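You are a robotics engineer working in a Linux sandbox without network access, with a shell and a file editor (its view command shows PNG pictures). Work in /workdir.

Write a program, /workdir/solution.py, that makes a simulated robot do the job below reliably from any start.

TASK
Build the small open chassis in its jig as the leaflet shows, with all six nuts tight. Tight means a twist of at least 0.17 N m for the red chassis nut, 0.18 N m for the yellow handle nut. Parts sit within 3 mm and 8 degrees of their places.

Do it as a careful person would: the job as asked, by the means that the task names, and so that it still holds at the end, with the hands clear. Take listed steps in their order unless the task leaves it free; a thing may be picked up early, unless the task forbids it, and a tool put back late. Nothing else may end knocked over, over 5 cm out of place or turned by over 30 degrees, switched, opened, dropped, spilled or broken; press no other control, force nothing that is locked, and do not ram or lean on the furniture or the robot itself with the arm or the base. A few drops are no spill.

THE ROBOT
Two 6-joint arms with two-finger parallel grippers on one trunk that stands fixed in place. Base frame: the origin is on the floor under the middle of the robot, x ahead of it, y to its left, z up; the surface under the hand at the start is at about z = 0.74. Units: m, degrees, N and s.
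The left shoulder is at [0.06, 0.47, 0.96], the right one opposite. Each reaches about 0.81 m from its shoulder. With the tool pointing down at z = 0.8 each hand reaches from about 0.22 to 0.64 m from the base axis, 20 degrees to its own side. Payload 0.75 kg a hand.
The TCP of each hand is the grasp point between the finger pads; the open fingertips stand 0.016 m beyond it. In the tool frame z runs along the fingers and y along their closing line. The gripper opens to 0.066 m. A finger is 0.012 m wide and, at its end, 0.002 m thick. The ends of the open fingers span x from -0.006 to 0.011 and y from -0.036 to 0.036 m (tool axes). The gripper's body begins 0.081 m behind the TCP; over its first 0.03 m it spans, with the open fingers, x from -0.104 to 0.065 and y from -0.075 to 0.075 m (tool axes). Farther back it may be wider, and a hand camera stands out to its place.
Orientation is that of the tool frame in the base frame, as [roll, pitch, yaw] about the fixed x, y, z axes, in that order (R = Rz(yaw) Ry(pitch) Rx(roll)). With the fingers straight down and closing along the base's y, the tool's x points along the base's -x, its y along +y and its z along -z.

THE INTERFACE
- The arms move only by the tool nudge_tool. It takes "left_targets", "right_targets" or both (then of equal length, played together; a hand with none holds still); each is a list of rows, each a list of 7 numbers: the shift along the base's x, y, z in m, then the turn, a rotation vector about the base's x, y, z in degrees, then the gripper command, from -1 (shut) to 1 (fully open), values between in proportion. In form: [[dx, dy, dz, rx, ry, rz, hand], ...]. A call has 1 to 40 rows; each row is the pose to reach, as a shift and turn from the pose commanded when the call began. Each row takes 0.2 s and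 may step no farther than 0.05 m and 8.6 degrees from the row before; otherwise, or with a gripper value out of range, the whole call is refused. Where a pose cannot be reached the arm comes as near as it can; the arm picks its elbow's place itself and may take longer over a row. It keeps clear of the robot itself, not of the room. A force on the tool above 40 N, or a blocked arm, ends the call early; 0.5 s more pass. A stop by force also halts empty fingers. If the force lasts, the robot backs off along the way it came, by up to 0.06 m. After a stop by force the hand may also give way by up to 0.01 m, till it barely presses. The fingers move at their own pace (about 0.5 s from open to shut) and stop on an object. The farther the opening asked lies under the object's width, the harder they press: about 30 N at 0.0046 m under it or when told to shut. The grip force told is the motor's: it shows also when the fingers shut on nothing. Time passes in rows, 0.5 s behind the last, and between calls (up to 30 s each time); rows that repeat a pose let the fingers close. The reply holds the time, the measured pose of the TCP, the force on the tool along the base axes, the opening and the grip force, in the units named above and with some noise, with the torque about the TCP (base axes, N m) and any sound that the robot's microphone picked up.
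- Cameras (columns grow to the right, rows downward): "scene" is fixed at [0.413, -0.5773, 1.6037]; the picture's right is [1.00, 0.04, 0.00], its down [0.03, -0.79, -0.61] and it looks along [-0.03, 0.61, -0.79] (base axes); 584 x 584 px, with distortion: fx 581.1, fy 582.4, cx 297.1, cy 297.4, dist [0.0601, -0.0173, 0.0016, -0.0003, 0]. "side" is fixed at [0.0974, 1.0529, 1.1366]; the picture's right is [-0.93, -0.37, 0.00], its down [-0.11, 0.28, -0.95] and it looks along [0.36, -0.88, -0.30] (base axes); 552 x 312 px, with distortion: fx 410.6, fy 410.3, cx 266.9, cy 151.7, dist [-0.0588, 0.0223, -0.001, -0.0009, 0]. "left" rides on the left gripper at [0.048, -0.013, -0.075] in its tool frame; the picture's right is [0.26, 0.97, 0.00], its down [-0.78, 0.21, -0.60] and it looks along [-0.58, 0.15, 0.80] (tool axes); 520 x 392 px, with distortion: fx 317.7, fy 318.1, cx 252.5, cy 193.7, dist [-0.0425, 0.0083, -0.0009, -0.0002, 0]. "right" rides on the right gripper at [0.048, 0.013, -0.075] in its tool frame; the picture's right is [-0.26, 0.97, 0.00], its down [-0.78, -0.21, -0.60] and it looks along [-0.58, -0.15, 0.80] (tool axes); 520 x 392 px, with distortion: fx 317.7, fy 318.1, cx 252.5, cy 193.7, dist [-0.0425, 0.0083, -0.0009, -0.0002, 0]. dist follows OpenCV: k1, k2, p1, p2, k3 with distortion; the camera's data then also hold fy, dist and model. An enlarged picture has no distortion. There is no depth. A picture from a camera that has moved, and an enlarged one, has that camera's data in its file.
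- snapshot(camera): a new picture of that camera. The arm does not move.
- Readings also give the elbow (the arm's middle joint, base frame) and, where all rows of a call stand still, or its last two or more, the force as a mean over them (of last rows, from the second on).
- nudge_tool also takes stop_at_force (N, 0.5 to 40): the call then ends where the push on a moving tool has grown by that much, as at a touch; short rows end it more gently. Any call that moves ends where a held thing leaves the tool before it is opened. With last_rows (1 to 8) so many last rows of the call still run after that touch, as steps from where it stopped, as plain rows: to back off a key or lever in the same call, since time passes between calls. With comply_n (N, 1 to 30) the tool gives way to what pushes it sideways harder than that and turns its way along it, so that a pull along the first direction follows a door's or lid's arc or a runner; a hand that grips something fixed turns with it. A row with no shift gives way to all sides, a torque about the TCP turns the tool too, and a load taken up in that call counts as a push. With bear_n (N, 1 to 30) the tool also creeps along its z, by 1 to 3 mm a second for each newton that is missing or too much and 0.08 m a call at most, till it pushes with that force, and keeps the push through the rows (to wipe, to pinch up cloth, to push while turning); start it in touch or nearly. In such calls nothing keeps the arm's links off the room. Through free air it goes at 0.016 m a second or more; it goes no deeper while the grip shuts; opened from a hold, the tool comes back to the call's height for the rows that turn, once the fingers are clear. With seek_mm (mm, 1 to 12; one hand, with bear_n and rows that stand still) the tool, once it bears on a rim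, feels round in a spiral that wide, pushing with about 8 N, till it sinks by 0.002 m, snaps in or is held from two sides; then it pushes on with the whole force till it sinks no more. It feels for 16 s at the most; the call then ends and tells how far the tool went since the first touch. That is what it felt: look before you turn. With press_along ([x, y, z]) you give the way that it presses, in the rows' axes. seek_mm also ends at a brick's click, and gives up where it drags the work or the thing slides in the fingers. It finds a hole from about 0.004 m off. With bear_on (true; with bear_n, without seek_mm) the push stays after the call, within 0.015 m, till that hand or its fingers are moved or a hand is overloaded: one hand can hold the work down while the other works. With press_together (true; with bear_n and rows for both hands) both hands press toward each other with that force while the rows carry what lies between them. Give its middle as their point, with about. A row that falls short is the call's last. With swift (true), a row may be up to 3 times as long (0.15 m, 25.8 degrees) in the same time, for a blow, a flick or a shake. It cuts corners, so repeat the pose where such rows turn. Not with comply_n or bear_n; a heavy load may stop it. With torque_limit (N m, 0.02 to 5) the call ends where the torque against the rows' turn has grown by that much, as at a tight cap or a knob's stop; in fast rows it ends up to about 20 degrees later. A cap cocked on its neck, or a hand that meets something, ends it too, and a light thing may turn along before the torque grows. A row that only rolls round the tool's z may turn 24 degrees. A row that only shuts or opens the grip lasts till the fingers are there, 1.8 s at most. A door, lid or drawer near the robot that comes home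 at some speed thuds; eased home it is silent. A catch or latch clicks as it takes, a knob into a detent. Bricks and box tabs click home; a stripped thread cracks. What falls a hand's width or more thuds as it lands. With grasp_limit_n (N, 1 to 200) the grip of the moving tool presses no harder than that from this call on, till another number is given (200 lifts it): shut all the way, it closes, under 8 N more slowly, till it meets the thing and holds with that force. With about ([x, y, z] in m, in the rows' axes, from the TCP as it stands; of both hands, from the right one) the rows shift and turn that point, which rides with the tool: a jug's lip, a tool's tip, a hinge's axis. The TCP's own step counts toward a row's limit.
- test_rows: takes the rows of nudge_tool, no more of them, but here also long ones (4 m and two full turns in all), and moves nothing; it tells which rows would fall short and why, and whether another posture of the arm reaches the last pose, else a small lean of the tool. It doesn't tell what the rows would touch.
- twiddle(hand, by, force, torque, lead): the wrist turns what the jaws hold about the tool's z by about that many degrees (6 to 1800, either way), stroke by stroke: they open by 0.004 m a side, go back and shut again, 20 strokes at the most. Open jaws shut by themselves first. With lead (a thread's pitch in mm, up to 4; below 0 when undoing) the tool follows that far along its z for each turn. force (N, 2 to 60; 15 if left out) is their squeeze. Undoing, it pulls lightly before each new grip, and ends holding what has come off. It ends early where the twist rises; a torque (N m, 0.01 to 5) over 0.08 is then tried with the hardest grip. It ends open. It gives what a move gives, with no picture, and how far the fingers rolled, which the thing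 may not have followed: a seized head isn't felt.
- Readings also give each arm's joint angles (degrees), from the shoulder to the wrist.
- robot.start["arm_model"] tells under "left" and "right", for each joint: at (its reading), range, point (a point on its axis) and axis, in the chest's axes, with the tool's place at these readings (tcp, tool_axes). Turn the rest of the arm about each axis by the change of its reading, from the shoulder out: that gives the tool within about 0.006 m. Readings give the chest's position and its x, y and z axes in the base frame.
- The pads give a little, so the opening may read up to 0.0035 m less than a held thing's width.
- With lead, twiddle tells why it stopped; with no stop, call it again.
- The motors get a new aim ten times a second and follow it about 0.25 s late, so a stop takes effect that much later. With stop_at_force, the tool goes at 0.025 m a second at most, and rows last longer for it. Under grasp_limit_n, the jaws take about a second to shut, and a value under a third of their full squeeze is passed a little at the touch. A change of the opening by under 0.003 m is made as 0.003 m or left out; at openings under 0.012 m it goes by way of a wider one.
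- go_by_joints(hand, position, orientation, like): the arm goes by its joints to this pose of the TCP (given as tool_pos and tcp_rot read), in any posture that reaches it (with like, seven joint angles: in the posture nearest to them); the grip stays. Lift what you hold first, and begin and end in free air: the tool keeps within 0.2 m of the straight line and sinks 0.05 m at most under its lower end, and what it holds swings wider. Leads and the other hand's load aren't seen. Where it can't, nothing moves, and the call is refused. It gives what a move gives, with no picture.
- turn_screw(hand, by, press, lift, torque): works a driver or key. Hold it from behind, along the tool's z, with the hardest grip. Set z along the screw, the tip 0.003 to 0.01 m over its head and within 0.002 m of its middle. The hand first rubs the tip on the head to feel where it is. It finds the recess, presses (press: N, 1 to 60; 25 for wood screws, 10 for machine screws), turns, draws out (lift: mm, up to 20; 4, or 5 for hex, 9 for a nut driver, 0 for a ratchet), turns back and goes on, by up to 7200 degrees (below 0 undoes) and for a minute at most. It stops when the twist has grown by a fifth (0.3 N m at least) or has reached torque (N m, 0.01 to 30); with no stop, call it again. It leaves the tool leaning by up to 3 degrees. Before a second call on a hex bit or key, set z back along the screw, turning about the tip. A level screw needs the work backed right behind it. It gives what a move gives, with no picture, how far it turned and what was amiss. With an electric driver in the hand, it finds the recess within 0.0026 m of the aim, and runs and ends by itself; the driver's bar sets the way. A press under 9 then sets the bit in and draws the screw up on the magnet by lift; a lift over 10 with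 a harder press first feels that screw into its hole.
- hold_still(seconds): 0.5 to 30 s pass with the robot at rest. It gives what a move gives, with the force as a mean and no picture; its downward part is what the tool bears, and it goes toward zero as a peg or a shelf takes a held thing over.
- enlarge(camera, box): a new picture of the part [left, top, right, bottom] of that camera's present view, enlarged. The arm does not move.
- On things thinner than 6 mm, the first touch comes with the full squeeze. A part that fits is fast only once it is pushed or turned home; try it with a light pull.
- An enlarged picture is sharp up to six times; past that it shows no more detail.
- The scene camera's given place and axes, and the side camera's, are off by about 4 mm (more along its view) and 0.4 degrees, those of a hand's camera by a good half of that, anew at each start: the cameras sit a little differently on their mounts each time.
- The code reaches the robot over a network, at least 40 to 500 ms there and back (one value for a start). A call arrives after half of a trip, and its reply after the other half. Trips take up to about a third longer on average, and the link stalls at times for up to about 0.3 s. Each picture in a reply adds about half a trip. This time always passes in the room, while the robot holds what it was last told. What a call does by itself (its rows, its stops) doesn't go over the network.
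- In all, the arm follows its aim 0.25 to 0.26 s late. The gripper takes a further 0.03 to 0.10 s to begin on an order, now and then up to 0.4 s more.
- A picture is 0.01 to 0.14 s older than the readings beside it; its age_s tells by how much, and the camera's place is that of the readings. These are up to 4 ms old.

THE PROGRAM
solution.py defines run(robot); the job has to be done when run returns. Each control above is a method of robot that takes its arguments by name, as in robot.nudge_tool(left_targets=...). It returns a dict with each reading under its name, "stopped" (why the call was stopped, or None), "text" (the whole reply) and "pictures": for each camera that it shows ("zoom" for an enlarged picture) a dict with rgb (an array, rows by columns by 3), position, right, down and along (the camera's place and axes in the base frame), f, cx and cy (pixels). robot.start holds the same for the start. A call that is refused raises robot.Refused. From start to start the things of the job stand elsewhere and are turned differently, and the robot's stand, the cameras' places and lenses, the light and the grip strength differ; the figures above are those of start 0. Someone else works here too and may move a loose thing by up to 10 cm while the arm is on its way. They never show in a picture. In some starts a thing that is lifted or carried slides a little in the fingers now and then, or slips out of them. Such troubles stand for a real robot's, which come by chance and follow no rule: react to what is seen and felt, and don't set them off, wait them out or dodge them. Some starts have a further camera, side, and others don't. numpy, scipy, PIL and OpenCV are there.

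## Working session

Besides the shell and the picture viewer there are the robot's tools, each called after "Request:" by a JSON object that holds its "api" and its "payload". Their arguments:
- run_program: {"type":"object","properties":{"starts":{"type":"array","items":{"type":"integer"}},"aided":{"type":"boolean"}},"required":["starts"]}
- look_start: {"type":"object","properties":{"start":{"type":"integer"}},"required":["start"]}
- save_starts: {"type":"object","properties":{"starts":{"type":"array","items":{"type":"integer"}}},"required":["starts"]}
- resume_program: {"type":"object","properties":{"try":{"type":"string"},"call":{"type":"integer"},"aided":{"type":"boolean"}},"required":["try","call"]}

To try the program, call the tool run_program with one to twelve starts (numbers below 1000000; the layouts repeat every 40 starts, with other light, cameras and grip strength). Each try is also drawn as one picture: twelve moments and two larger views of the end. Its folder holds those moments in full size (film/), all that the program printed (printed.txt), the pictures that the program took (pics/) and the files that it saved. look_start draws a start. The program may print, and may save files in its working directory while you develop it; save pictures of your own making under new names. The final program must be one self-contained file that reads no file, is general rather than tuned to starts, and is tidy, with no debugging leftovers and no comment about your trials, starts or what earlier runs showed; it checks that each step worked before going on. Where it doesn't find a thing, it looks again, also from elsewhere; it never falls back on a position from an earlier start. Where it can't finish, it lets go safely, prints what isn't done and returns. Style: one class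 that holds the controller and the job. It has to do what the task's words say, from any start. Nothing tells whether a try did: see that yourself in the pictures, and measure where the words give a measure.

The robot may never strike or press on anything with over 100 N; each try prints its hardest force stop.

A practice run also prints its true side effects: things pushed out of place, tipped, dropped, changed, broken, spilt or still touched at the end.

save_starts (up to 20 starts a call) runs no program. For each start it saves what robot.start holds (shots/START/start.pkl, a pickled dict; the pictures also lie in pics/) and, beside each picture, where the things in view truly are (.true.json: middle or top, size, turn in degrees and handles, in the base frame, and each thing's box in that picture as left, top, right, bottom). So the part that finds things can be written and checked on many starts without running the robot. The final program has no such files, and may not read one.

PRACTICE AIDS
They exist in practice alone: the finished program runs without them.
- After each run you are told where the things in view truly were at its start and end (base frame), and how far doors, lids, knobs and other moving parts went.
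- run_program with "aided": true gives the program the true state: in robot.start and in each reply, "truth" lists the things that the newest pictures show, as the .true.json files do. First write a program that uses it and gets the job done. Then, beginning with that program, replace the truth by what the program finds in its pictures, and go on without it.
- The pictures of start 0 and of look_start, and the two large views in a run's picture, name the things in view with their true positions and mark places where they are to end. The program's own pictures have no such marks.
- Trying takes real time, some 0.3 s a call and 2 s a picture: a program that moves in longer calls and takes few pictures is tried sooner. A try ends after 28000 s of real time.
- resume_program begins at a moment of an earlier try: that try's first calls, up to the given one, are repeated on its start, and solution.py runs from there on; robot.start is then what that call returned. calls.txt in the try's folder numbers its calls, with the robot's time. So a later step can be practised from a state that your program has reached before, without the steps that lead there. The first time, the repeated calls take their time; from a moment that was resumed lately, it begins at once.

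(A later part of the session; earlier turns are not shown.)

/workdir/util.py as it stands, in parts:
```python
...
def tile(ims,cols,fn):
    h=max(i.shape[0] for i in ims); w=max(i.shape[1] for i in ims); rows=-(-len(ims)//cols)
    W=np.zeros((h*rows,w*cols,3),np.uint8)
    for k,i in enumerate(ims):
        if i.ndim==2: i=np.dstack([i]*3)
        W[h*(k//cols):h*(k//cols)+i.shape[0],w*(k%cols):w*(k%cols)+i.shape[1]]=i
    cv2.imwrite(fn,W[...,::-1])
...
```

View /workdir/pics/m1.png

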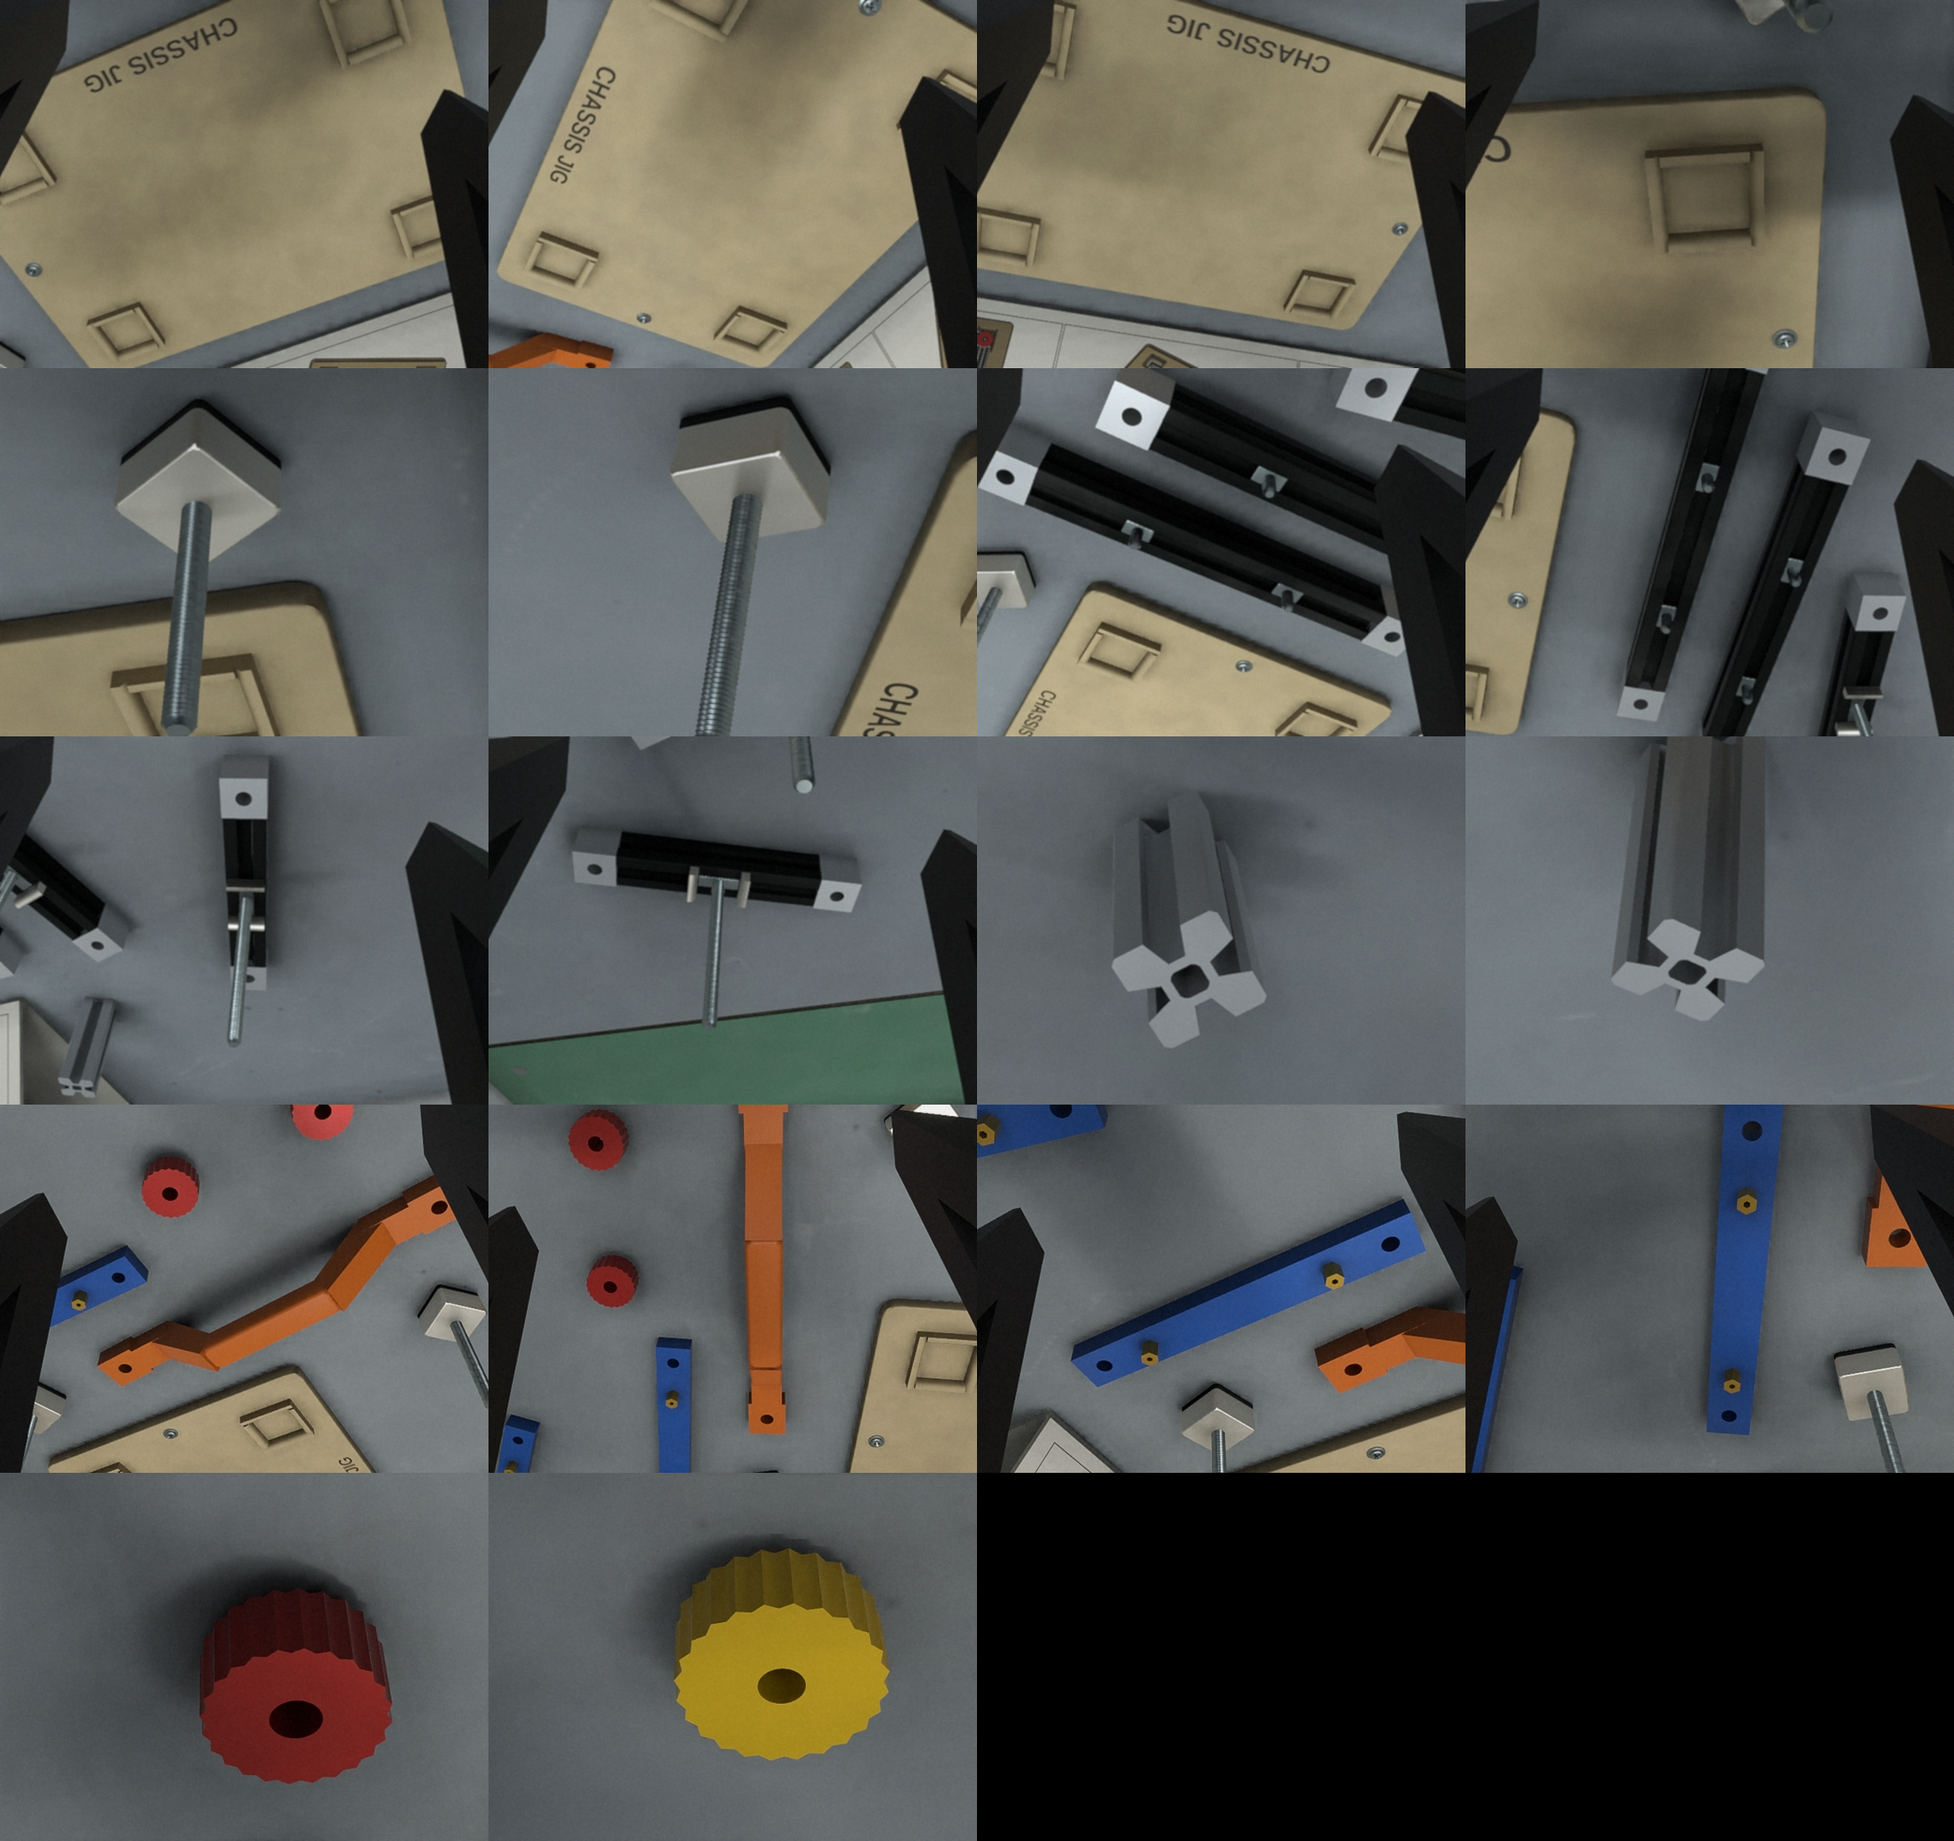

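View /workdir/pics/m2.png

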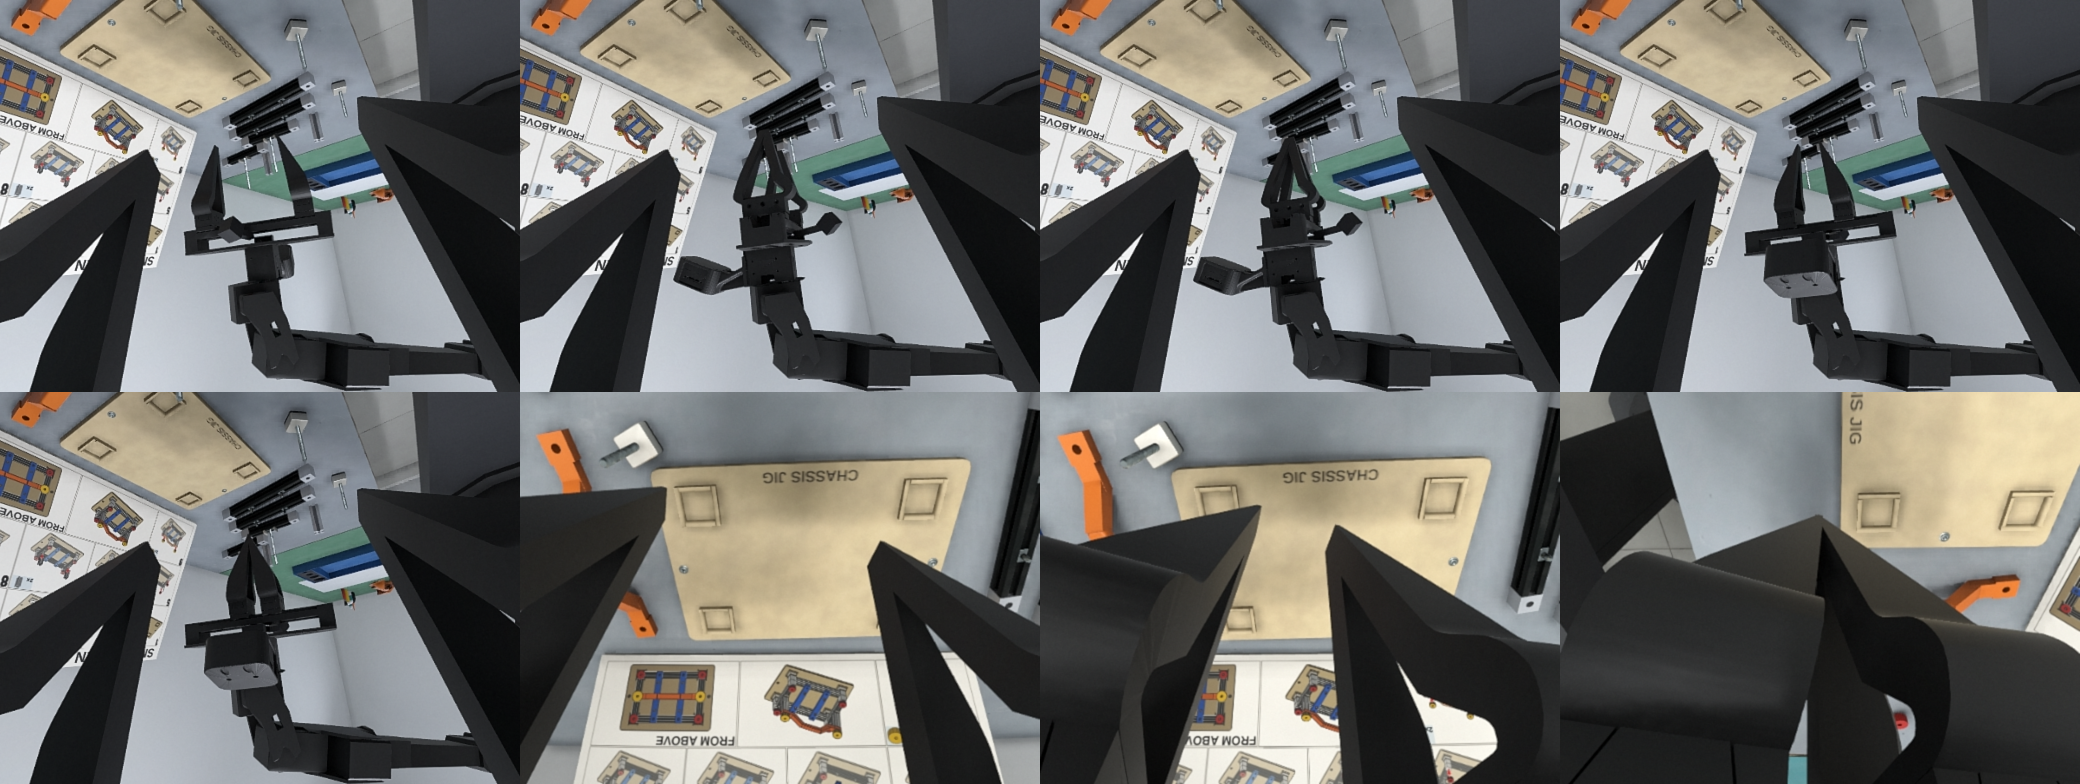

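```bash
mkdir -p /workdir/src; cd /workdir; cat > src/a_geom.py <<'E'
"""Builds the small open chassis in its jig with two soft arms that are guided by their cameras."""
import itertools
from types import SimpleNamespace as Record

import cv2
import numpy as np
from scipy.spatial.transform import Rotation

MM = 1e-3
DEG = np.pi / 180
EX, EY, EZ = np.eye(3)
HANDS = ("left", "right")


# ---------------------------------------------------------------- poses

def rot_x(a):
    c, s = np.cos(a), np.sin(a)
    return np.array([[1, 0, 0], [0, c, -s], [0, s, c]])


def rot_y(a):
    c, s = np.cos(a), np.sin(a)
    return np.array([[c, 0, s], [0, 1, 0], [-s, 0, c]])


def rot_z(a):
    c, s = np.cos(a), np.sin(a)
    return np.array([[c, -s, 0], [s, c, 0], [0, 0, 1]])


def pose(position=(0, 0, 0), rotation=None):
    result = np.eye(4)
    result[:3, 3] = position
    if rotation is not None:
        result[:3, :3] = rotation
    return result


def inverse(a):
    return pose(-a[:3, :3].T @ a[:3, 3], a[:3, :3].T)


def apply(a, points):
    return np.asarray(points) @ a[:3, :3].T + a[:3, 3]


def difference(a, b):
    """Shift and rotation vector, in world axes, that lead from pose b to pose a."""
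    return np.r_[a[:3, 3] - b[:3, 3], Rotation.from_matrix(a[:3, :3] @ b[:3, :3].T).as_rotvec()]


def moved(a, step):
    """Pose a after a shift and a turn about its own origin, both in world axes."""
    return pose(a[:3, 3] + step[:3], cv2.Rodrigues(np.asarray(step[3:], float))[0] @ a[:3, :3])


def raised(a, height):
    return pose(a[:3, 3] + EZ * height, a[:3, :3])


def between(a, b, share):
    return moved(a, difference(b, a) * share)


def yaw_of(a):
    return np.arctan2(a[1, 0], a[0, 0])


def tilt_of(a):
    return np.arccos(np.clip(a[2, 2], -1, 1))


def wrap(angle, period=2 * np.pi):
    return (angle + period / 2) % period - period / 2


def unit(v):
    return v / np.maximum(np.linalg.norm(v, axis=-1, keepdims=True), 1e-12)


def norm(v):
    return np.linalg.norm(v, axis=-1)


E
cat > src/b_shapes.py <<'E'
# ---------------------------------------------------------------- shapes (drawn in mm)
# A shape has edge samples, which are looked for in pictures, and convex solids, which hide and collide.

ANY, BLACK, RED, YELLOW, BLUE, ORANGE, WOOD, DARKER = range(8)
SIDES = 10


def new_shape():
    return Record(edges=[], solids=[], boxes=[])


def add_edge(shape, a, b, face1, face2, paint=ANY, radius=0.0, weight=1.0, spacing=1.0):
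    """A straight edge between two faces; with a radius, a to b is the axis of its rounding.
    With one normal for both faces it is a mark on a face, darker on the left of a to b."""
    a, b = np.asarray(a, float), np.asarray(b, float)
    count = shape.count(max(1, int(round(norm(b - a) / spacing)))) if hasattr(shape, "count") else max(1, int(round(norm(b - a) / spacing)))
    for share in (np.arange(count) + 0.5) / count:
        shape.edges.append(np.r_[a + share * (b - a), unit(b - a), face1, face2, radius, 0, paint, weight])


def add_solid(shape, outline, low, high, frame=np.eye(4)):
    """A convex prism over a counter-clockwise outline."""
    outline = np.asarray(outline, float)
    run = unit(np.roll(outline, -1, 0) - outline)
    normals = np.vstack([np.c_[run[:, 1], -run[:, 0], np.zeros(len(run))], EZ, -EZ])
    offsets = np.r_[(normals[:-2, :2] * outline).sum(1), high, -low]
    normals = normals @ frame[:3, :3].T
    planes = np.c_[normals, (offsets + normals @ frame[:3, 3]) * MM]
    corners = apply(frame, [[*p, z] for p in outline for z in (low, high)]) * MM
    shape.solids.append((planes[np.arange(SIDES) % len(planes)], corners))


def rectangle(x0, x1, y0, y1):
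    return np.array([[x0, y0], [x1, y0], [x1, y1], [x0, y1]], float)


def ring(x, y, radius, count, phase=0.0):
    angles = np.arange(count) * 2 * np.pi / count + phase
    return np.c_[x + radius * np.cos(angles), y + radius * np.sin(angles)]


def add_prism(shape, outline, low, high, paint=ANY, frame=np.eye(4), solid=True, skip=(), rim=(1, 1), uprights=1.0):
    """The edges of a sharp prism; rim weighs its lower and upper outline, skip names sides without edges."""
    outline, turn = np.asarray(outline, float), frame[:3, :3]
    run = unit(np.roll(outline, -1, 0) - outline)
    normals = np.c_[run[:, 1], -run[:, 0], np.zeros(len(run))] @ turn.T
    for i, (p, q) in enumerate(zip(outline, np.roll(outline, -1, 0))):
        for z, up, weight in ((low, -1, rim[0]), (high, 1, rim[1])):
            if weight and i not in skip:
                add_edge(shape, *apply(frame, [[*p, z], [*q, z]]), normals[i], up * turn[:, 2], paint, weight=weight)
        if uprights and i not in skip and (i - 1) % len(outline) not in skip:
            add_edge(shape, *apply(frame, [[*p, low], [*p, high]]), normals[i - 1], normals[i], paint, weight=uprights)
    if solid:
        add_solid(shape, outline, low, high, frame)


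def add_mark(shape, outline, z, up=1, weight=1.0, paint=DARKER):
    """The rim of a dark hole in a level face."""
    outline = outline[::up]
    for p, q in zip(outline, np.roll(outline, -1, 0)):
        add_edge(shape, [*p, z], [*q, z], EZ * up, EZ * up, paint, weight=weight)


def add_hole(shape, x, radius, low, high):
    for z, up in ((low, -1), (high, 1)):
        add_mark(shape, ring(x, 0, radius * 1.0086, 24), z, up, weight=1.5)


def add_flanks(shape, x, radius, low, high, paint=ANY, weight=1.0):
    """The two outlines of an upright cylinder."""
    count = shape.count(int(high - low)) if hasattr(shape, "count") else int(high - low)
    for z in np.linspace(low + 0.5, high - 0.5, count):
        for side in (-1, 1):
            shape.edges.append(np.r_[x, 0, z, EZ, EX, EX, radius, side, paint, weight])
    add_solid(shape, ring(x, 0, radius, 8), low, high)


def add_stud(shape, x, radius, low, high, chamfer):
    add_flanks(shape, x, radius, low, high - chamfer)
    add_prism(shape, ring(x, 0, radius - chamfer, 12), high - chamfer, high, rim=(0, 1), uprights=0, solid=False)


def add_rounded_block(shape, half_x, half_y, low, high, corner, bevel, paint, crease=0.3, foot=0.3):
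    """A block with rounded upright corners and a rounded upper edge."""
    arcs = []
    for k, (sx, sy) in enumerate(((1, 1), (-1, 1), (-1, -1), (1, -1))):
        centre = np.array([sx * (half_x - corner), sy * (half_y - corner), 0])
        arcs += [(centre, rot_z((k + t) * 90 * DEG)[:, 0]) for t in np.linspace(0, 1, 4)]
        add_edge(shape, centre + EZ * low, centre + EZ * (high - bevel), arcs[-4][1], arcs[-1][1], paint, corner, 0.7)
    for (c1, n1), (c2, n2) in zip(arcs, arcs[1:] + arcs[:1]):
        inner, top = corner - bevel, EZ * (high - bevel)
        add_edge(shape, c1 + n1 * inner + top, c2 + n2 * inner + top, unit(n1 + n2), EZ, paint, bevel)
        add_edge(shape, c1 + n1 * corner + EZ * low, c2 + n2 * corner + EZ * low, unit(n1 + n2), -EZ, paint, weight=foot)
    cut = 0.6 * corner
    outline = [[half_x, half_y - cut], [half_x - cut, half_y], [cut - half_x, half_y], [-half_x, half_y - cut]]
    add_solid(shape, np.vstack([outline, np.negative(outline)]), low, high - 0.3 * bevel)


def finish(shape, **facts):
    """Packs a drawn shape into arrays in metres."""
    rows = np.array(shape.edges).reshape(-1, 16)
    corners = np.vstack([c for _, c in shape.solids])
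    middles = np.array([c.mean(0) for _, c in shape.solids])
    return Record(point=rows[:, :3] * MM, tangent=rows[:, 3:6], face1=rows[:, 6:9], face2=rows[:, 9:12],
                  radius=rows[:, 12] * MM, side=rows[:, 13], paint=rows[:, 14].astype(int), weight=rows[:, 15],
                  planes=np.array([p for p, _ in shape.solids]), hulls=[c for _, c in shape.solids], middles=middles,
                  reaches=np.array([norm(c - m).max() for (_, c), m in zip(shape.solids, middles)]),
                  low=corners.min(0), high=corners.max(0), **facts)


E
cat > src/c_parts.py <<'E'
DIM=dict(jx=90,jy=125,jz=8,jc=8,jb=2,px=60,py=90,po=16.5,pi=13,pz=5,sy=114,sr=4.5,
 fw=12,fz=14,fc=2,fb=0.8,fp=3,fq=11.5,fr=3,fh=67,fk=0.8,
 rh=3.5,rp=35,rpr=2.4,rph=29.5,re=20,cr=2.9,ch=103,ct=10.5,cT=13,cz=28,cw=8,
 uh=2.7,us=3.2,ui=1.6,ud=4,uc=1,
 bw=9,bz=10,bh=3.3,bs=38,bsr=3.5,bsz=16,
 hz=10,hh=3.5,hw=10,he=101,hs=79,hn=8,hk=62,hg=34,hgz=35,
 nr=11.6,nz=15,nh=3.2,yr=14.5,yz=15,yh=3.2)
def draw_jig(d,s):
    add_rounded_block(s, d['jx'], d['jy'], 0, d['jz'], d['jc'], d['jb'], WOOD)
    for x, y in itertools.product((-d['px'], d['px']), (-d['py'], d['py'])):
        o=d['po']
        add_prism(s, rectangle(x - o, x + o, y - o, y + o), d['jz'], d['jz']+d['pz'], solid=False, rim=(0.5, 0.7), uprights=0.5)
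    for y in (-d['sy'], d['sy']):
        add_mark(s, ring(0, y, d['sr'], 24), d['jz']+0.5, paint=ANY)
    return s
def draw_foot(d,s):
    add_rounded_block(s, d['fw'], d['fw'], d['fp'], d['fz'], d['fc'], d['fb'], ANY, foot=1.0)
    add_rounded_block(s, d['fq'], d['fq'], 0, d['fp'], d['fc'], 0.01, BLACK)
    add_stud(s, 0, d['fr'], d['fz'], d['fh'], d['fk'])
    return s
def draw_rail(d,s,half):
    e=half-d['re']
    add_prism(s, rectangle(-e, e, -10, 10), 0, 20, BLACK, skip=(1, 3), rim=(0.3, 0.7))
    for k in (-1, 1):
        add_prism(s, rectangle(*sorted((k*e, k*half)), -10, 10), 0, 20, rim=(0.5, 1))
        add_hole(s, k * (half - 10), d['rh'], 0, 20)
    return s
def draw_long(d,s):
    draw_rail(d,s,100)
    for k in (-1, 1):
        add_stud(s, k * d['rp'], d['rpr'], 20, d['rph'], 0.8)
    return s
def draw_cross(d,s):
    draw_rail(d,s,70)
    add_stud(s, 0, d['cr'], 20, d['ch'], d['fk'])
    for k in (-1, 1):
        add_prism(s, rectangle(*sorted((k*d['ct'], k*d['cT'])), -d['cw'], d['cw']), 20, d['cz'], rim=(0.3, 0.3), uprights=0.3)
    return s
def draw_upright(d,s):
    quarter = np.array([[10, -10+d['uc']], [10, -d['us']], [d['ud'], -d['ui']], [d['ud'], d['ui']], [10, d['us']], [10, 10-d['uc']]])
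    outline = np.vstack([quarter @ rot_z(k * 90 * DEG)[:2, :2].T for k in range(4)])
    add_prism(s, outline, 0, 60, solid=False, rim=(0.3, 1.5), uprights=0.3)
    for k in range(4):
        add_solid(s, [[d['ui'], d['ud']], [d['ud'], d['ui']], [10, d['us']], [10, 10-d['uc']], [10-d['uc'], 10], [d['us'], 10]], 0, 60, pose(rotation=rot_z(k * 90 * DEG)))
    add_solid(s, rectangle(-4, 4, -4, 4), 0, 60)
    h=d['uh']
    q = np.array([[h, -h*0.5], [h, h*0.5]])
    add_mark(s, np.vstack([q @ rot_z(k * 90 * DEG)[:2, :2].T for k in range(4)]), 60, weight=1.5)
    return s
def draw_carrier(d,s):
    add_prism(s, rectangle(-70, 70, -d['bw'], d['bw']), 0, d['bz'], BLUE, rim=(0.7, 1))
    for k in (-1, 1):
        add_hole(s, k * 60, d['bh'], 0, d['bz'])
        add_prism(s, ring(k * d['bs'], 0, d['bsr'], 6), d['bz'], d['bsz'], rim=(0.5, 0.5), uprights=0.5)
    return s
def draw_handle(d,s):
    for k in (-1, 1):
        add_prism(s, rectangle(*sorted((k*d['hs'], k*d['he'])), -d['hw'], d['hw']), 0, d['hz'], ORANGE, skip=(2+k,), rim=(0.7, 1))
        add_hole(s, k * 90, d['hh'], 0, d['hz'])
        add_prism(s, rectangle(*sorted((k*d['hk'], k*d['hs'])), -d['hn'], d['hn']), 0, d['hz'], ORANGE, skip=(1,3), rim=(0.7, 0.7))
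        rise=np.array([k*(d['hg']-d['hk']),d['hgz']-d['hz']]); L=norm(rise)/2
        frame=pose([k*(d['hg']+d['hk'])/2,0,(d['hgz']+d['hz'])/2-5],rot_y(k*np.arctan2(rise[1],abs(rise[0]))))
        add_prism(s, rectangle(-L,L,-d['hn'],d['hn']), -5, 5, ORANGE, frame, skip=(1,3), rim=(0.5,0.5))
    add_prism(s, rectangle(-d['hg'], d['hg'], -d['hn'], d['hn']), d['hgz']-10, d['hgz'], ORANGE, skip=(1,3), rim=(0.3,0.3))
    return s
def draw_nut(s,r,z,h,paint):
    add_prism(s, ring(0, 0, r, 48), 0, z, paint, solid=False, rim=(0.7, 1), uprights=0)
    add_flanks(s, 0, r+0.3, 0, z, paint, 0.5)
    add_hole(s, 0, h, 0, z)
    return s
DRAW=dict(jig=draw_jig,foot=draw_foot,long=draw_long,cross=draw_cross,upright=draw_upright,carrier=draw_carrier,handle=draw_handle,
  red=lambda d,s:draw_nut(s,d['nr'],d['nz'],d['nh'],RED),yellow=lambda d,s:draw_nut(s,d['yr'],d['yz'],d['yh'],YELLOW))
E
cat > src/d_vision.py <<'E'
# ---------------------------------------------------------------- looking at edges
# A view is a picture with a pinhole lens; its eye holds the camera's pose (x right, y down, z ahead).

def project(view, points):
    local = apply(inverse(view.eye.pose), points)
    depth = np.maximum(local[..., 2], 1e-3)
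    return local[..., :2] / depth[..., None] * view.f + view.centre, depth


def in_picture(view, pixels, border=0):
    size = np.array(view.rgb.shape[1::-1])
    return ((pixels >= border) & (pixels <= size - 1 - border)).all(-1)


def world_solids(bodies):
    """Planes, middles and sizes of the bodies' solids; a body's blur is how much larger it is taken to be."""
    planes, middles, reaches = [], [], []
    for body in bodies:
        normals = body.shape.planes[..., :3] @ body.pose[:3, :3].T
        grow = getattr(body, "blur", -0.3 * MM)
        planes.append(np.dstack([normals, body.shape.planes[..., 3] + normals @ body.pose[:3, 3] + grow]))
        middles.append(apply(body.pose, body.shape.middles))
        reaches.append(body.shape.reaches + 2 * max(grow, 0))
    return np.vstack(planes), np.vstack(middles), np.concatenate(reaches)


def hidden(points, origin, solids):
    """Which points a solid hides from the origin."""
    planes, middles, reaches = solids
    rays = points - origin
    length = norm(rays)
    ahead = unit(rays) @ (middles - origin).T
    near = (norm(middles - origin) ** 2 - ahead ** 2 < reaches ** 2) & (ahead > -reaches)
    ray, solid = np.nonzero(near & (ahead - reaches < length[:, None]))
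    rate = np.einsum("nkj,nj->nk", planes[solid, :, :3], rays[ray])
    rate[np.abs(rate) < 1e-12] = 1e-12
    share = (planes[..., 3] - planes[..., :3] @ origin)[solid] / rate
    enter = np.where(rate < 0, share, 0).max(1)
    leave = np.where(rate > 0, share, 1).min(1)
    result = np.zeros(len(points), bool)
    result[ray[np.maximum(enter, 0) < np.minimum(leave, 1)]] = True
    return result


def outline_points(shape, origin, pick):
    """Where the picked edge samples show from an origin in the shape's frame, and to which side their paint lies."""
    point, tangent, face1, face2 = shape.point[pick], shape.tangent[pick], shape.face1[pick], shape.face2[pick]
    radius, side = shape.radius[pick], shape.side[pick]
    sight = unit(origin - point)
    facing1, facing2 = (sight * face1).sum(1), (sight * face2).sum(1)
    across = unit(np.cross(tangent, sight))
    mark = (face1 * face2).sum(1) > 0.9999
    middle = unit(face1 + face2)
    outward = across * np.where(side != 0, side, np.where(mark, 1, np.sign((across * middle).sum(1))))[:, None]
    crease = (np.minimum(facing1, facing2) > 0) & ~mark
    shown = (np.maximum(facing1, facing2) > np.where(mark, 0.15, 0.03)) | (side != 0)
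    point = point + radius[:, None] * np.where(crease[:, None], middle, outward)
    weight = shape.weight[pick] * np.where(crease & (radius > 0.5 * MM), 0.15, 1.0)
    weight = weight * np.where(crease & (shape.paint[pick] == BLACK), 0.2, 1.0)
    return point, outward, shown, crease, weight


def visible_samples(view, body, solids, spacing=3.0):
    """The body's edge samples that the view should show, thinned to about one in so many pixels."""
    shape, origin = body.shape, view.eye.pose[:3, 3]
    scale = view.f * MM / max(norm(origin - body.pose[:3, 3]), 0.05)
    share = min(1.0, scale / spacing)
    pick = np.nonzero((np.arange(len(shape.point)) * 0.618034) % 1 < share)[0]
    local, outward, shown, crease, weight = outline_points(shape, apply(inverse(body.pose), origin), pick)
    world = apply(body.pose, local)
    pixels, depth = project(view, world)
    keep = np.nonzero(shown & (depth > 0.02) & in_picture(view, pixels, 4))[0]
    if solids is not None and len(keep):
        keep = keep[~hidden(world[keep], origin, solids)]
    ahead = project(view, world[keep] + 0.1 * MM * shape.tangent[pick[keep]] @ body.pose[:3, :3].T)[0]
    aside = project(view, world[keep] + 0.1 * MM * outward[keep] @ body.pose[:3, :3].T)[0]
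    run = unit(ahead - pixels[keep])
    normal = np.c_[run[:, 1], -run[:, 0]]
    normal *= np.where(((aside - pixels[keep]) * normal).sum(1) < 0, -1, 1)[:, None]
    return Record(view=view, body=body, pick=pick[keep], local=local[keep], pixels=pixels[keep], normal=normal,
                  paint=shape.paint[pick[keep]], crease=crease[keep], weight=weight[keep], scale=view.f / depth[keep])


def paint_match(paint, rgb):
    """How well colours (0 to 255, last axis) fit a paint, from 0 to 1."""
    r, g, b = np.moveaxis(rgb + 8.0, -1, 0)
    if paint == RED:
        value = np.minimum(r / g - 1.5, (b / g - 0.68) * 4)
    elif paint == YELLOW:
        value = np.minimum(g / b - 1.55, (g / r - 0.62) * 5)
    elif paint == BLUE:
        value = b / r - 1.45
    elif paint == ORANGE:
        value = np.minimum(np.minimum(r / g - 1.3, g / b - 1.05), (0.7 - g / r) * 5) * 1.5
    elif paint == WOOD:
        value = np.minimum((r / b - 1.1) * 3, np.minimum((g / r - 0.72) * 5, 2.2 - r / b))
    elif paint == BLACK:
        value = (75 - np.maximum(np.maximum(r, g), b)) / 60
    else:
        return np.ones(rgb.shape[:-1], np.float32)
    return np.clip(value / 0.35, 0, 1)


def find_steps(samples, reach, count=4):
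    """Searches across each sample for steps in colour; adds their offsets (pixels) and their merits."""
    half = int(np.ceil(reach)) + 3
    offsets = np.arange(-half, half + 1)
    spots = (samples.pixels[:, None] + offsets[:, None] * samples.normal[:, None]).astype(np.float32)
    run = samples.normal[:, None, ::-1].astype(np.float32) * np.float32([1.2, -1.2])
    colour = sum(cv2.remap(samples.view.smooth, spots + k * run, None, cv2.INTER_LINEAR, borderMode=cv2.BORDER_REPLICATE)
                 for k in (-1, 0, 1)) / 3
    slope = norm(colour[:, 2:] - colour[:, :-2])
    before, middle, after = slope[:, 1:-3], slope[:, 2:-2], slope[:, 3:-1]
    inner, outer = colour[:, 1:-5], colour[:, 5:-1]
    contrast = np.maximum(middle - samples.view.grain, 0) / (25 + colour[:, 3:-3].mean(-1))
    merit = contrast ** 2 / (contrast ** 2 + 0.1 ** 2) * (middle >= before) * (middle > after)
    for paint in np.unique(samples.paint[samples.paint != ANY]):
        rows = samples.paint == paint
        inside, outside = inner[rows], outer[rows]
        if paint == DARKER:
            fit = inside.sum(-1) < outside.sum(-1)
        else:
            beyond = paint_match(paint, outside)
            if paint == BLACK:
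                beyond = inside.sum(-1) > outside.sum(-1)
            fit = paint_match(paint, inside) * np.where(samples.crease[rows, None], beyond, 1 - 0.7 * beyond)
        merit[rows] *= 0.03 + 0.97 * fit
    place = offsets[3:-3] + np.clip(0.5 * (after - before) / np.maximum(2 * middle - before - after, 1e-6), -0.5, 0.5)
    best = np.argsort(-merit, axis=1)[:, :count]
    samples.offset = np.take_along_axis(place, best, 1)
    samples.merit = np.take_along_axis(merit, best, 1)


def match_steps(samples, spread):
    """Soft match of samples to their steps: misfit (pixels), trust in it, and the samples' world points."""
    world = apply(samples.body.pose, samples.local)
    slid = ((project(samples.view, world)[0] - samples.pixels) * samples.normal).sum(1)
    gaps = samples.offset - slid[:, None]
    odds = samples.merit * np.exp(-0.5 * (gaps / spread[:, None]) ** 2)
    total = odds.sum(1)
    return (odds * gaps).sum(1) / (total + 1e-12), total / (total + 0.2), world


def fit_edges(views, bodies, priors, others=(), start=3 * MM, spacing=3.0):
    """Moves bodies and eyes till the bodies' edges lie on those in the views.

    priors: (thing, expected pose, six deviations) for each body or eye that may move; others only hide things.
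    Leaves on each of these its covariance, and on each body the share and number of samples that were found."""
    slot = {id(thing): 6 * k for k, (thing, _, _) in enumerate(priors)}
    width, sets = start, []
    while True:
        last = width < 0.3 * MM
        solids = world_solids([*bodies, *others])
        sets = [visible_samples(v, b, solids, spacing if width < 1.5 * MM else 2 * spacing) for v in views for b in bodies]
        sets = [s for s in sets if len(s.pick)]
        for samples in sets:
            find_steps(samples, np.clip(2.5 * width * samples.scale.mean(), 3, 70))
        for shrink in (1.0, 0.85, 0.7, 0.6, 0.5):
            matrix, vector = np.zeros((6 * len(priors),) * 2), np.zeros(6 * len(priors))
            for thing, expected, deviations in priors:
                span = slice(slot[id(thing)], slot[id(thing)] + 6)
                matrix[span, span] += np.diag(np.asarray(deviations) ** -2.0)
                vector[span] += difference(expected, thing.pose) * np.asarray(deviations) ** -2.0
            for samples in sets:
                spread = np.maximum(width * shrink * samples.scale, 0.8)
                samples.misfit, samples.trust, world = match_steps(samples, spread)
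                eye = samples.view.eye
                tilt = (samples.normal * (samples.pixels - samples.view.centre)).sum(1) / samples.view.f
                push = (np.c_[samples.normal, -tilt] * samples.scale[:, None]) @ eye.pose[:3, :3].T
                free = [(thing, sign) for thing, sign in ((samples.body, 1), (eye, -1)) if id(thing) in slot]
                if not free:
                    continue
                rows = np.hstack([sign * np.c_[push, np.cross(world - thing.pose[:3, 3], push)] for thing, sign in free])
                index = np.concatenate([slot[id(thing)] + np.arange(6) for thing, _ in free])
                weight = samples.weight * samples.trust / (spread ** 2 + (0.25 * MM * samples.scale) ** 2)
                matrix[np.ix_(index, index)] += rows.T @ (rows * weight[:, None])
                vector[index] += rows.T @ (weight * samples.misfit)
            step = np.linalg.solve(matrix, vector)
            for thing, _, _ in priors:
                thing.pose = moved(thing.pose, step[slot[id(thing)]:slot[id(thing)] + 6])
        if last:
            break
        width *= 0.5
    covariance = np.linalg.inv(matrix)
    for thing, _, _ in priors:
        span = slice(slot[id(thing)], slot[id(thing)] + 6)
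        thing.covariance = covariance[span, span]
    for thing in [*bodies, *(v.eye for v in views)]:
        own = [s for s in sets if thing is s.body or thing is s.view.eye]
        thing.seen = sum((s.weight * s.trust).sum() for s in own)
        thing.match = thing.seen / (sum(s.weight.sum() for s in own) + 5)
    return sets


def make_view(picture, eye):
    rgb = np.ascontiguousarray(picture["rgb"][..., :3])
    smooth = cv2.GaussianBlur(rgb.astype(np.float32), (0, 0), 0.7)
    grain = 1.2 * np.median(norm(smooth[::4, 2::2] - smooth[::4, :-2:2]))
    return Record(rgb=rgb, smooth=smooth, grain=grain, eye=eye, f=picture["f"],
                  centre=np.array([picture["cx"], picture["cy"]]))


def camera_pose(picture):
    axes = np.array([picture["right"], picture["down"], picture["along"]], float).T
    return pose(picture["position"], Rotation.from_matrix(axes).as_matrix())


E
cat > dev.py <<'E'
import pickle
for f in ('a_geom','b_shapes','c_parts','d_vision'): exec(compile(open(f'/workdir/src/{f}.py').read(),f,'exec'))
from util import tile, plot
np.set_printoptions(precision=2,suppress=True,linewidth=200)
def undist(p):
    if p.get('dist') is None: return p
    K=np.array([[p['f'],0,p['cx']],[0,p['fy'],p['cy']],[0,0,1]]); K2=K.copy(); K2[1,1]=p['f']
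    q=dict(p); q['rgb']=cv2.undistort(p['rgb'],K,np.array(p['dist']),None,K2); q['dist']=None; return q
def overlay(view,sets,k=1):
    im=cv2.resize(view.rgb,None,fx=k,fy=k,interpolation=cv2.INTER_CUBIC)
    for s in sets:
        if s.view is not view: continue
        px=(project(view,apply(s.body.pose,s.local))[0]+0.5)*k-0.5
        for p,t in zip(px,getattr(s,'trust',np.ones(len(px)))):
            cv2.circle(im,(int(round(p[0]*16)),int(round(p[1]*16))),10,(0,255,0) if t>0.4 else (255,0,255),-1,cv2.LINE_AA,4)
    return im
def coarse(view,body,span=0.03,step=0.003,solids=None):
    """shift the eye sideways to best edge score"""
    s=visible_samples(view,body,solids,4)
    gx=cv2.Sobel(view.smooth,-1,1,0); gy=cv2.Sobel(view.smooth,-1,0,1)
    sc=s.scale.mean(); n=int(span*sc); st=max(1,int(step*sc/3))
    ang=(np.round(np.arctan2(s.normal[:,1],s.normal[:,0])/np.pi*8).astype(int))%8
    H,W=view.rgb.shape[:2]; tot=np.zeros((2*n+1,2*n+1),np.float32)
    for a in range(8):
        c,sn=np.cos(a*np.pi/8),np.sin(a*np.pi/8)
        m=np.maximum(norm(gx*c+gy*sn)-norm(-gx*sn+gy*c),0)/(25+view.smooth.mean(-1)); m=(m/(m+0.5)).astype(np.float32)
        m=cv2.GaussianBlur(m,(0,0),max(1.5,sc*0.0008)); m=np.pad(m,n)
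        for p,w in zip(s.pixels[ang==a].round().astype(int),s.weight[ang==a]): tot+=w*m[p[1]:p[1]+2*n+1,p[0]:p[0]+2*n+1]
    j,i=np.unravel_index(tot.argmax(),tot.shape); d=np.array([i-n,j-n,0])/view.f
    R=view.eye.pose[:3,:3]; view.eye.pose=moved(view.eye.pose,np.r_[0,0,0,R@np.array([d[1],-d[0],0])])
E
cat > dims.py <<'E'
from dev import *
import sys,time
L=pickle.load(open('runs/007_start0/log.pkl','rb'))
S={k:finish(f(DIM,new_shape())) for k,f in DRAW.items()}
W=dict(jig=(0.475,0.145,0),foot=(0.352,0.258,-58),rail=(0.429,0.329,1),cross=(0.55,0.542,-21),upright=(0.319,0.455,-45),handle=(0.379,-0.033,5),carrier=(0.495,-0.078,0),red=(0.386,-0.107,0),yellow=(0.5,-0.3,0))
ims=[];out=[]
for a,b in zip(L[::2],L[1::2]):
    tag=a['tag']; kind={'rail':'long'}.get(tag,tag); x,y,yaw=W[tag]
    body=Record(shape=S[kind],pose=pose([x,y,0.74],rot_z(yaw*DEG)),kind=kind)
    eye=Record(pose=camera_pose(b['pic'])); e0=eye.pose
    v=make_view(b['pic'],eye); v0=make_view(undist(a['pic']),eye)
    t=time.time()
    coarse(v0 if kind in('jig','long','handle','carrier') else v,body)
    vs=[v,v0] if kind in('jig','long','handle','carrier') else [v]
    sets=fit_edges(vs,[body],[(eye,e0,[0.01]*3+[0.05]*3)],start=3*MM)
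    print(tag,difference(eye.pose,e0)*([1e3]*3+[1/DEG]*3),round(body.match,2),round(time.time()-t,2))
    ims.append(overlay(v,sets)); out.append((kind,body.pose,eye.pose,e0,a['pic'],b['pic']))
tile(ims,4,'pics/m1.png'); pickle.dump(out,open('dimviews.pkl','wb'))
E
python3 dims.py
```

```text
jig [-4.73 -8.19  2.43  2.3   0.26  3.14] 0.57 0.22
jig [-7.74 -5.47  3.62  1.78  1.    3.06] 0.64 0.21
jig [-2.25 -8.28 -0.33  2.06  0.13  3.22] 0.58 0.21
jig [-4.62 -8.48  2.88  2.19  0.64  2.95] 0.66 0.2
foot [-0.25 -1.39  1.38  1.48  0.77  2.86] 0.69 0.24
foot [-3.94  1.49  0.4   0.4   2.4   2.49] 0.68 0.24
rail [11.47 -2.68  8.37  2.18  2.62 -1.04] 0.37 0.19
rail [3.99 2.88 7.04 0.51 1.7  2.58] 0.7 0.19
cross [-1.45 -4.17  1.87 -0.59  1.77  2.66] 0.65 0.18
cross [ 4.35 -6.01 -0.94  1.7   0.48  3.2 ] 0.67 0.19
upright [ 2.68 -4.6   2.08  1.83  1.32  3.16] 0.5 0.35
upright [ 7.4  -0.56  0.22  1.28  0.34  3.45] 0.56 0.35
handle [-3.07 -4.65 -2.3  -0.77  0.7  -3.52] 0.59 0.19
handle [ 6.73  2.88  7.68 -2.31  1.56 -3.38] 0.77 0.18
carrier [-0.14  1.01  6.47 -2.69  1.95 -3.09] 0.73 0.19
carrier [-1.41  2.82 -0.91 -1.85 -0.15 -3.77] 0.79 0.19
red [ 3.53 -4.32 -0.12 -1.31  1.09  0.14] 0.46 0.25
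yellow [ 5.57 -0.73 -2.64 -1.81  0.73 -0.69] 0.43 0.22
```

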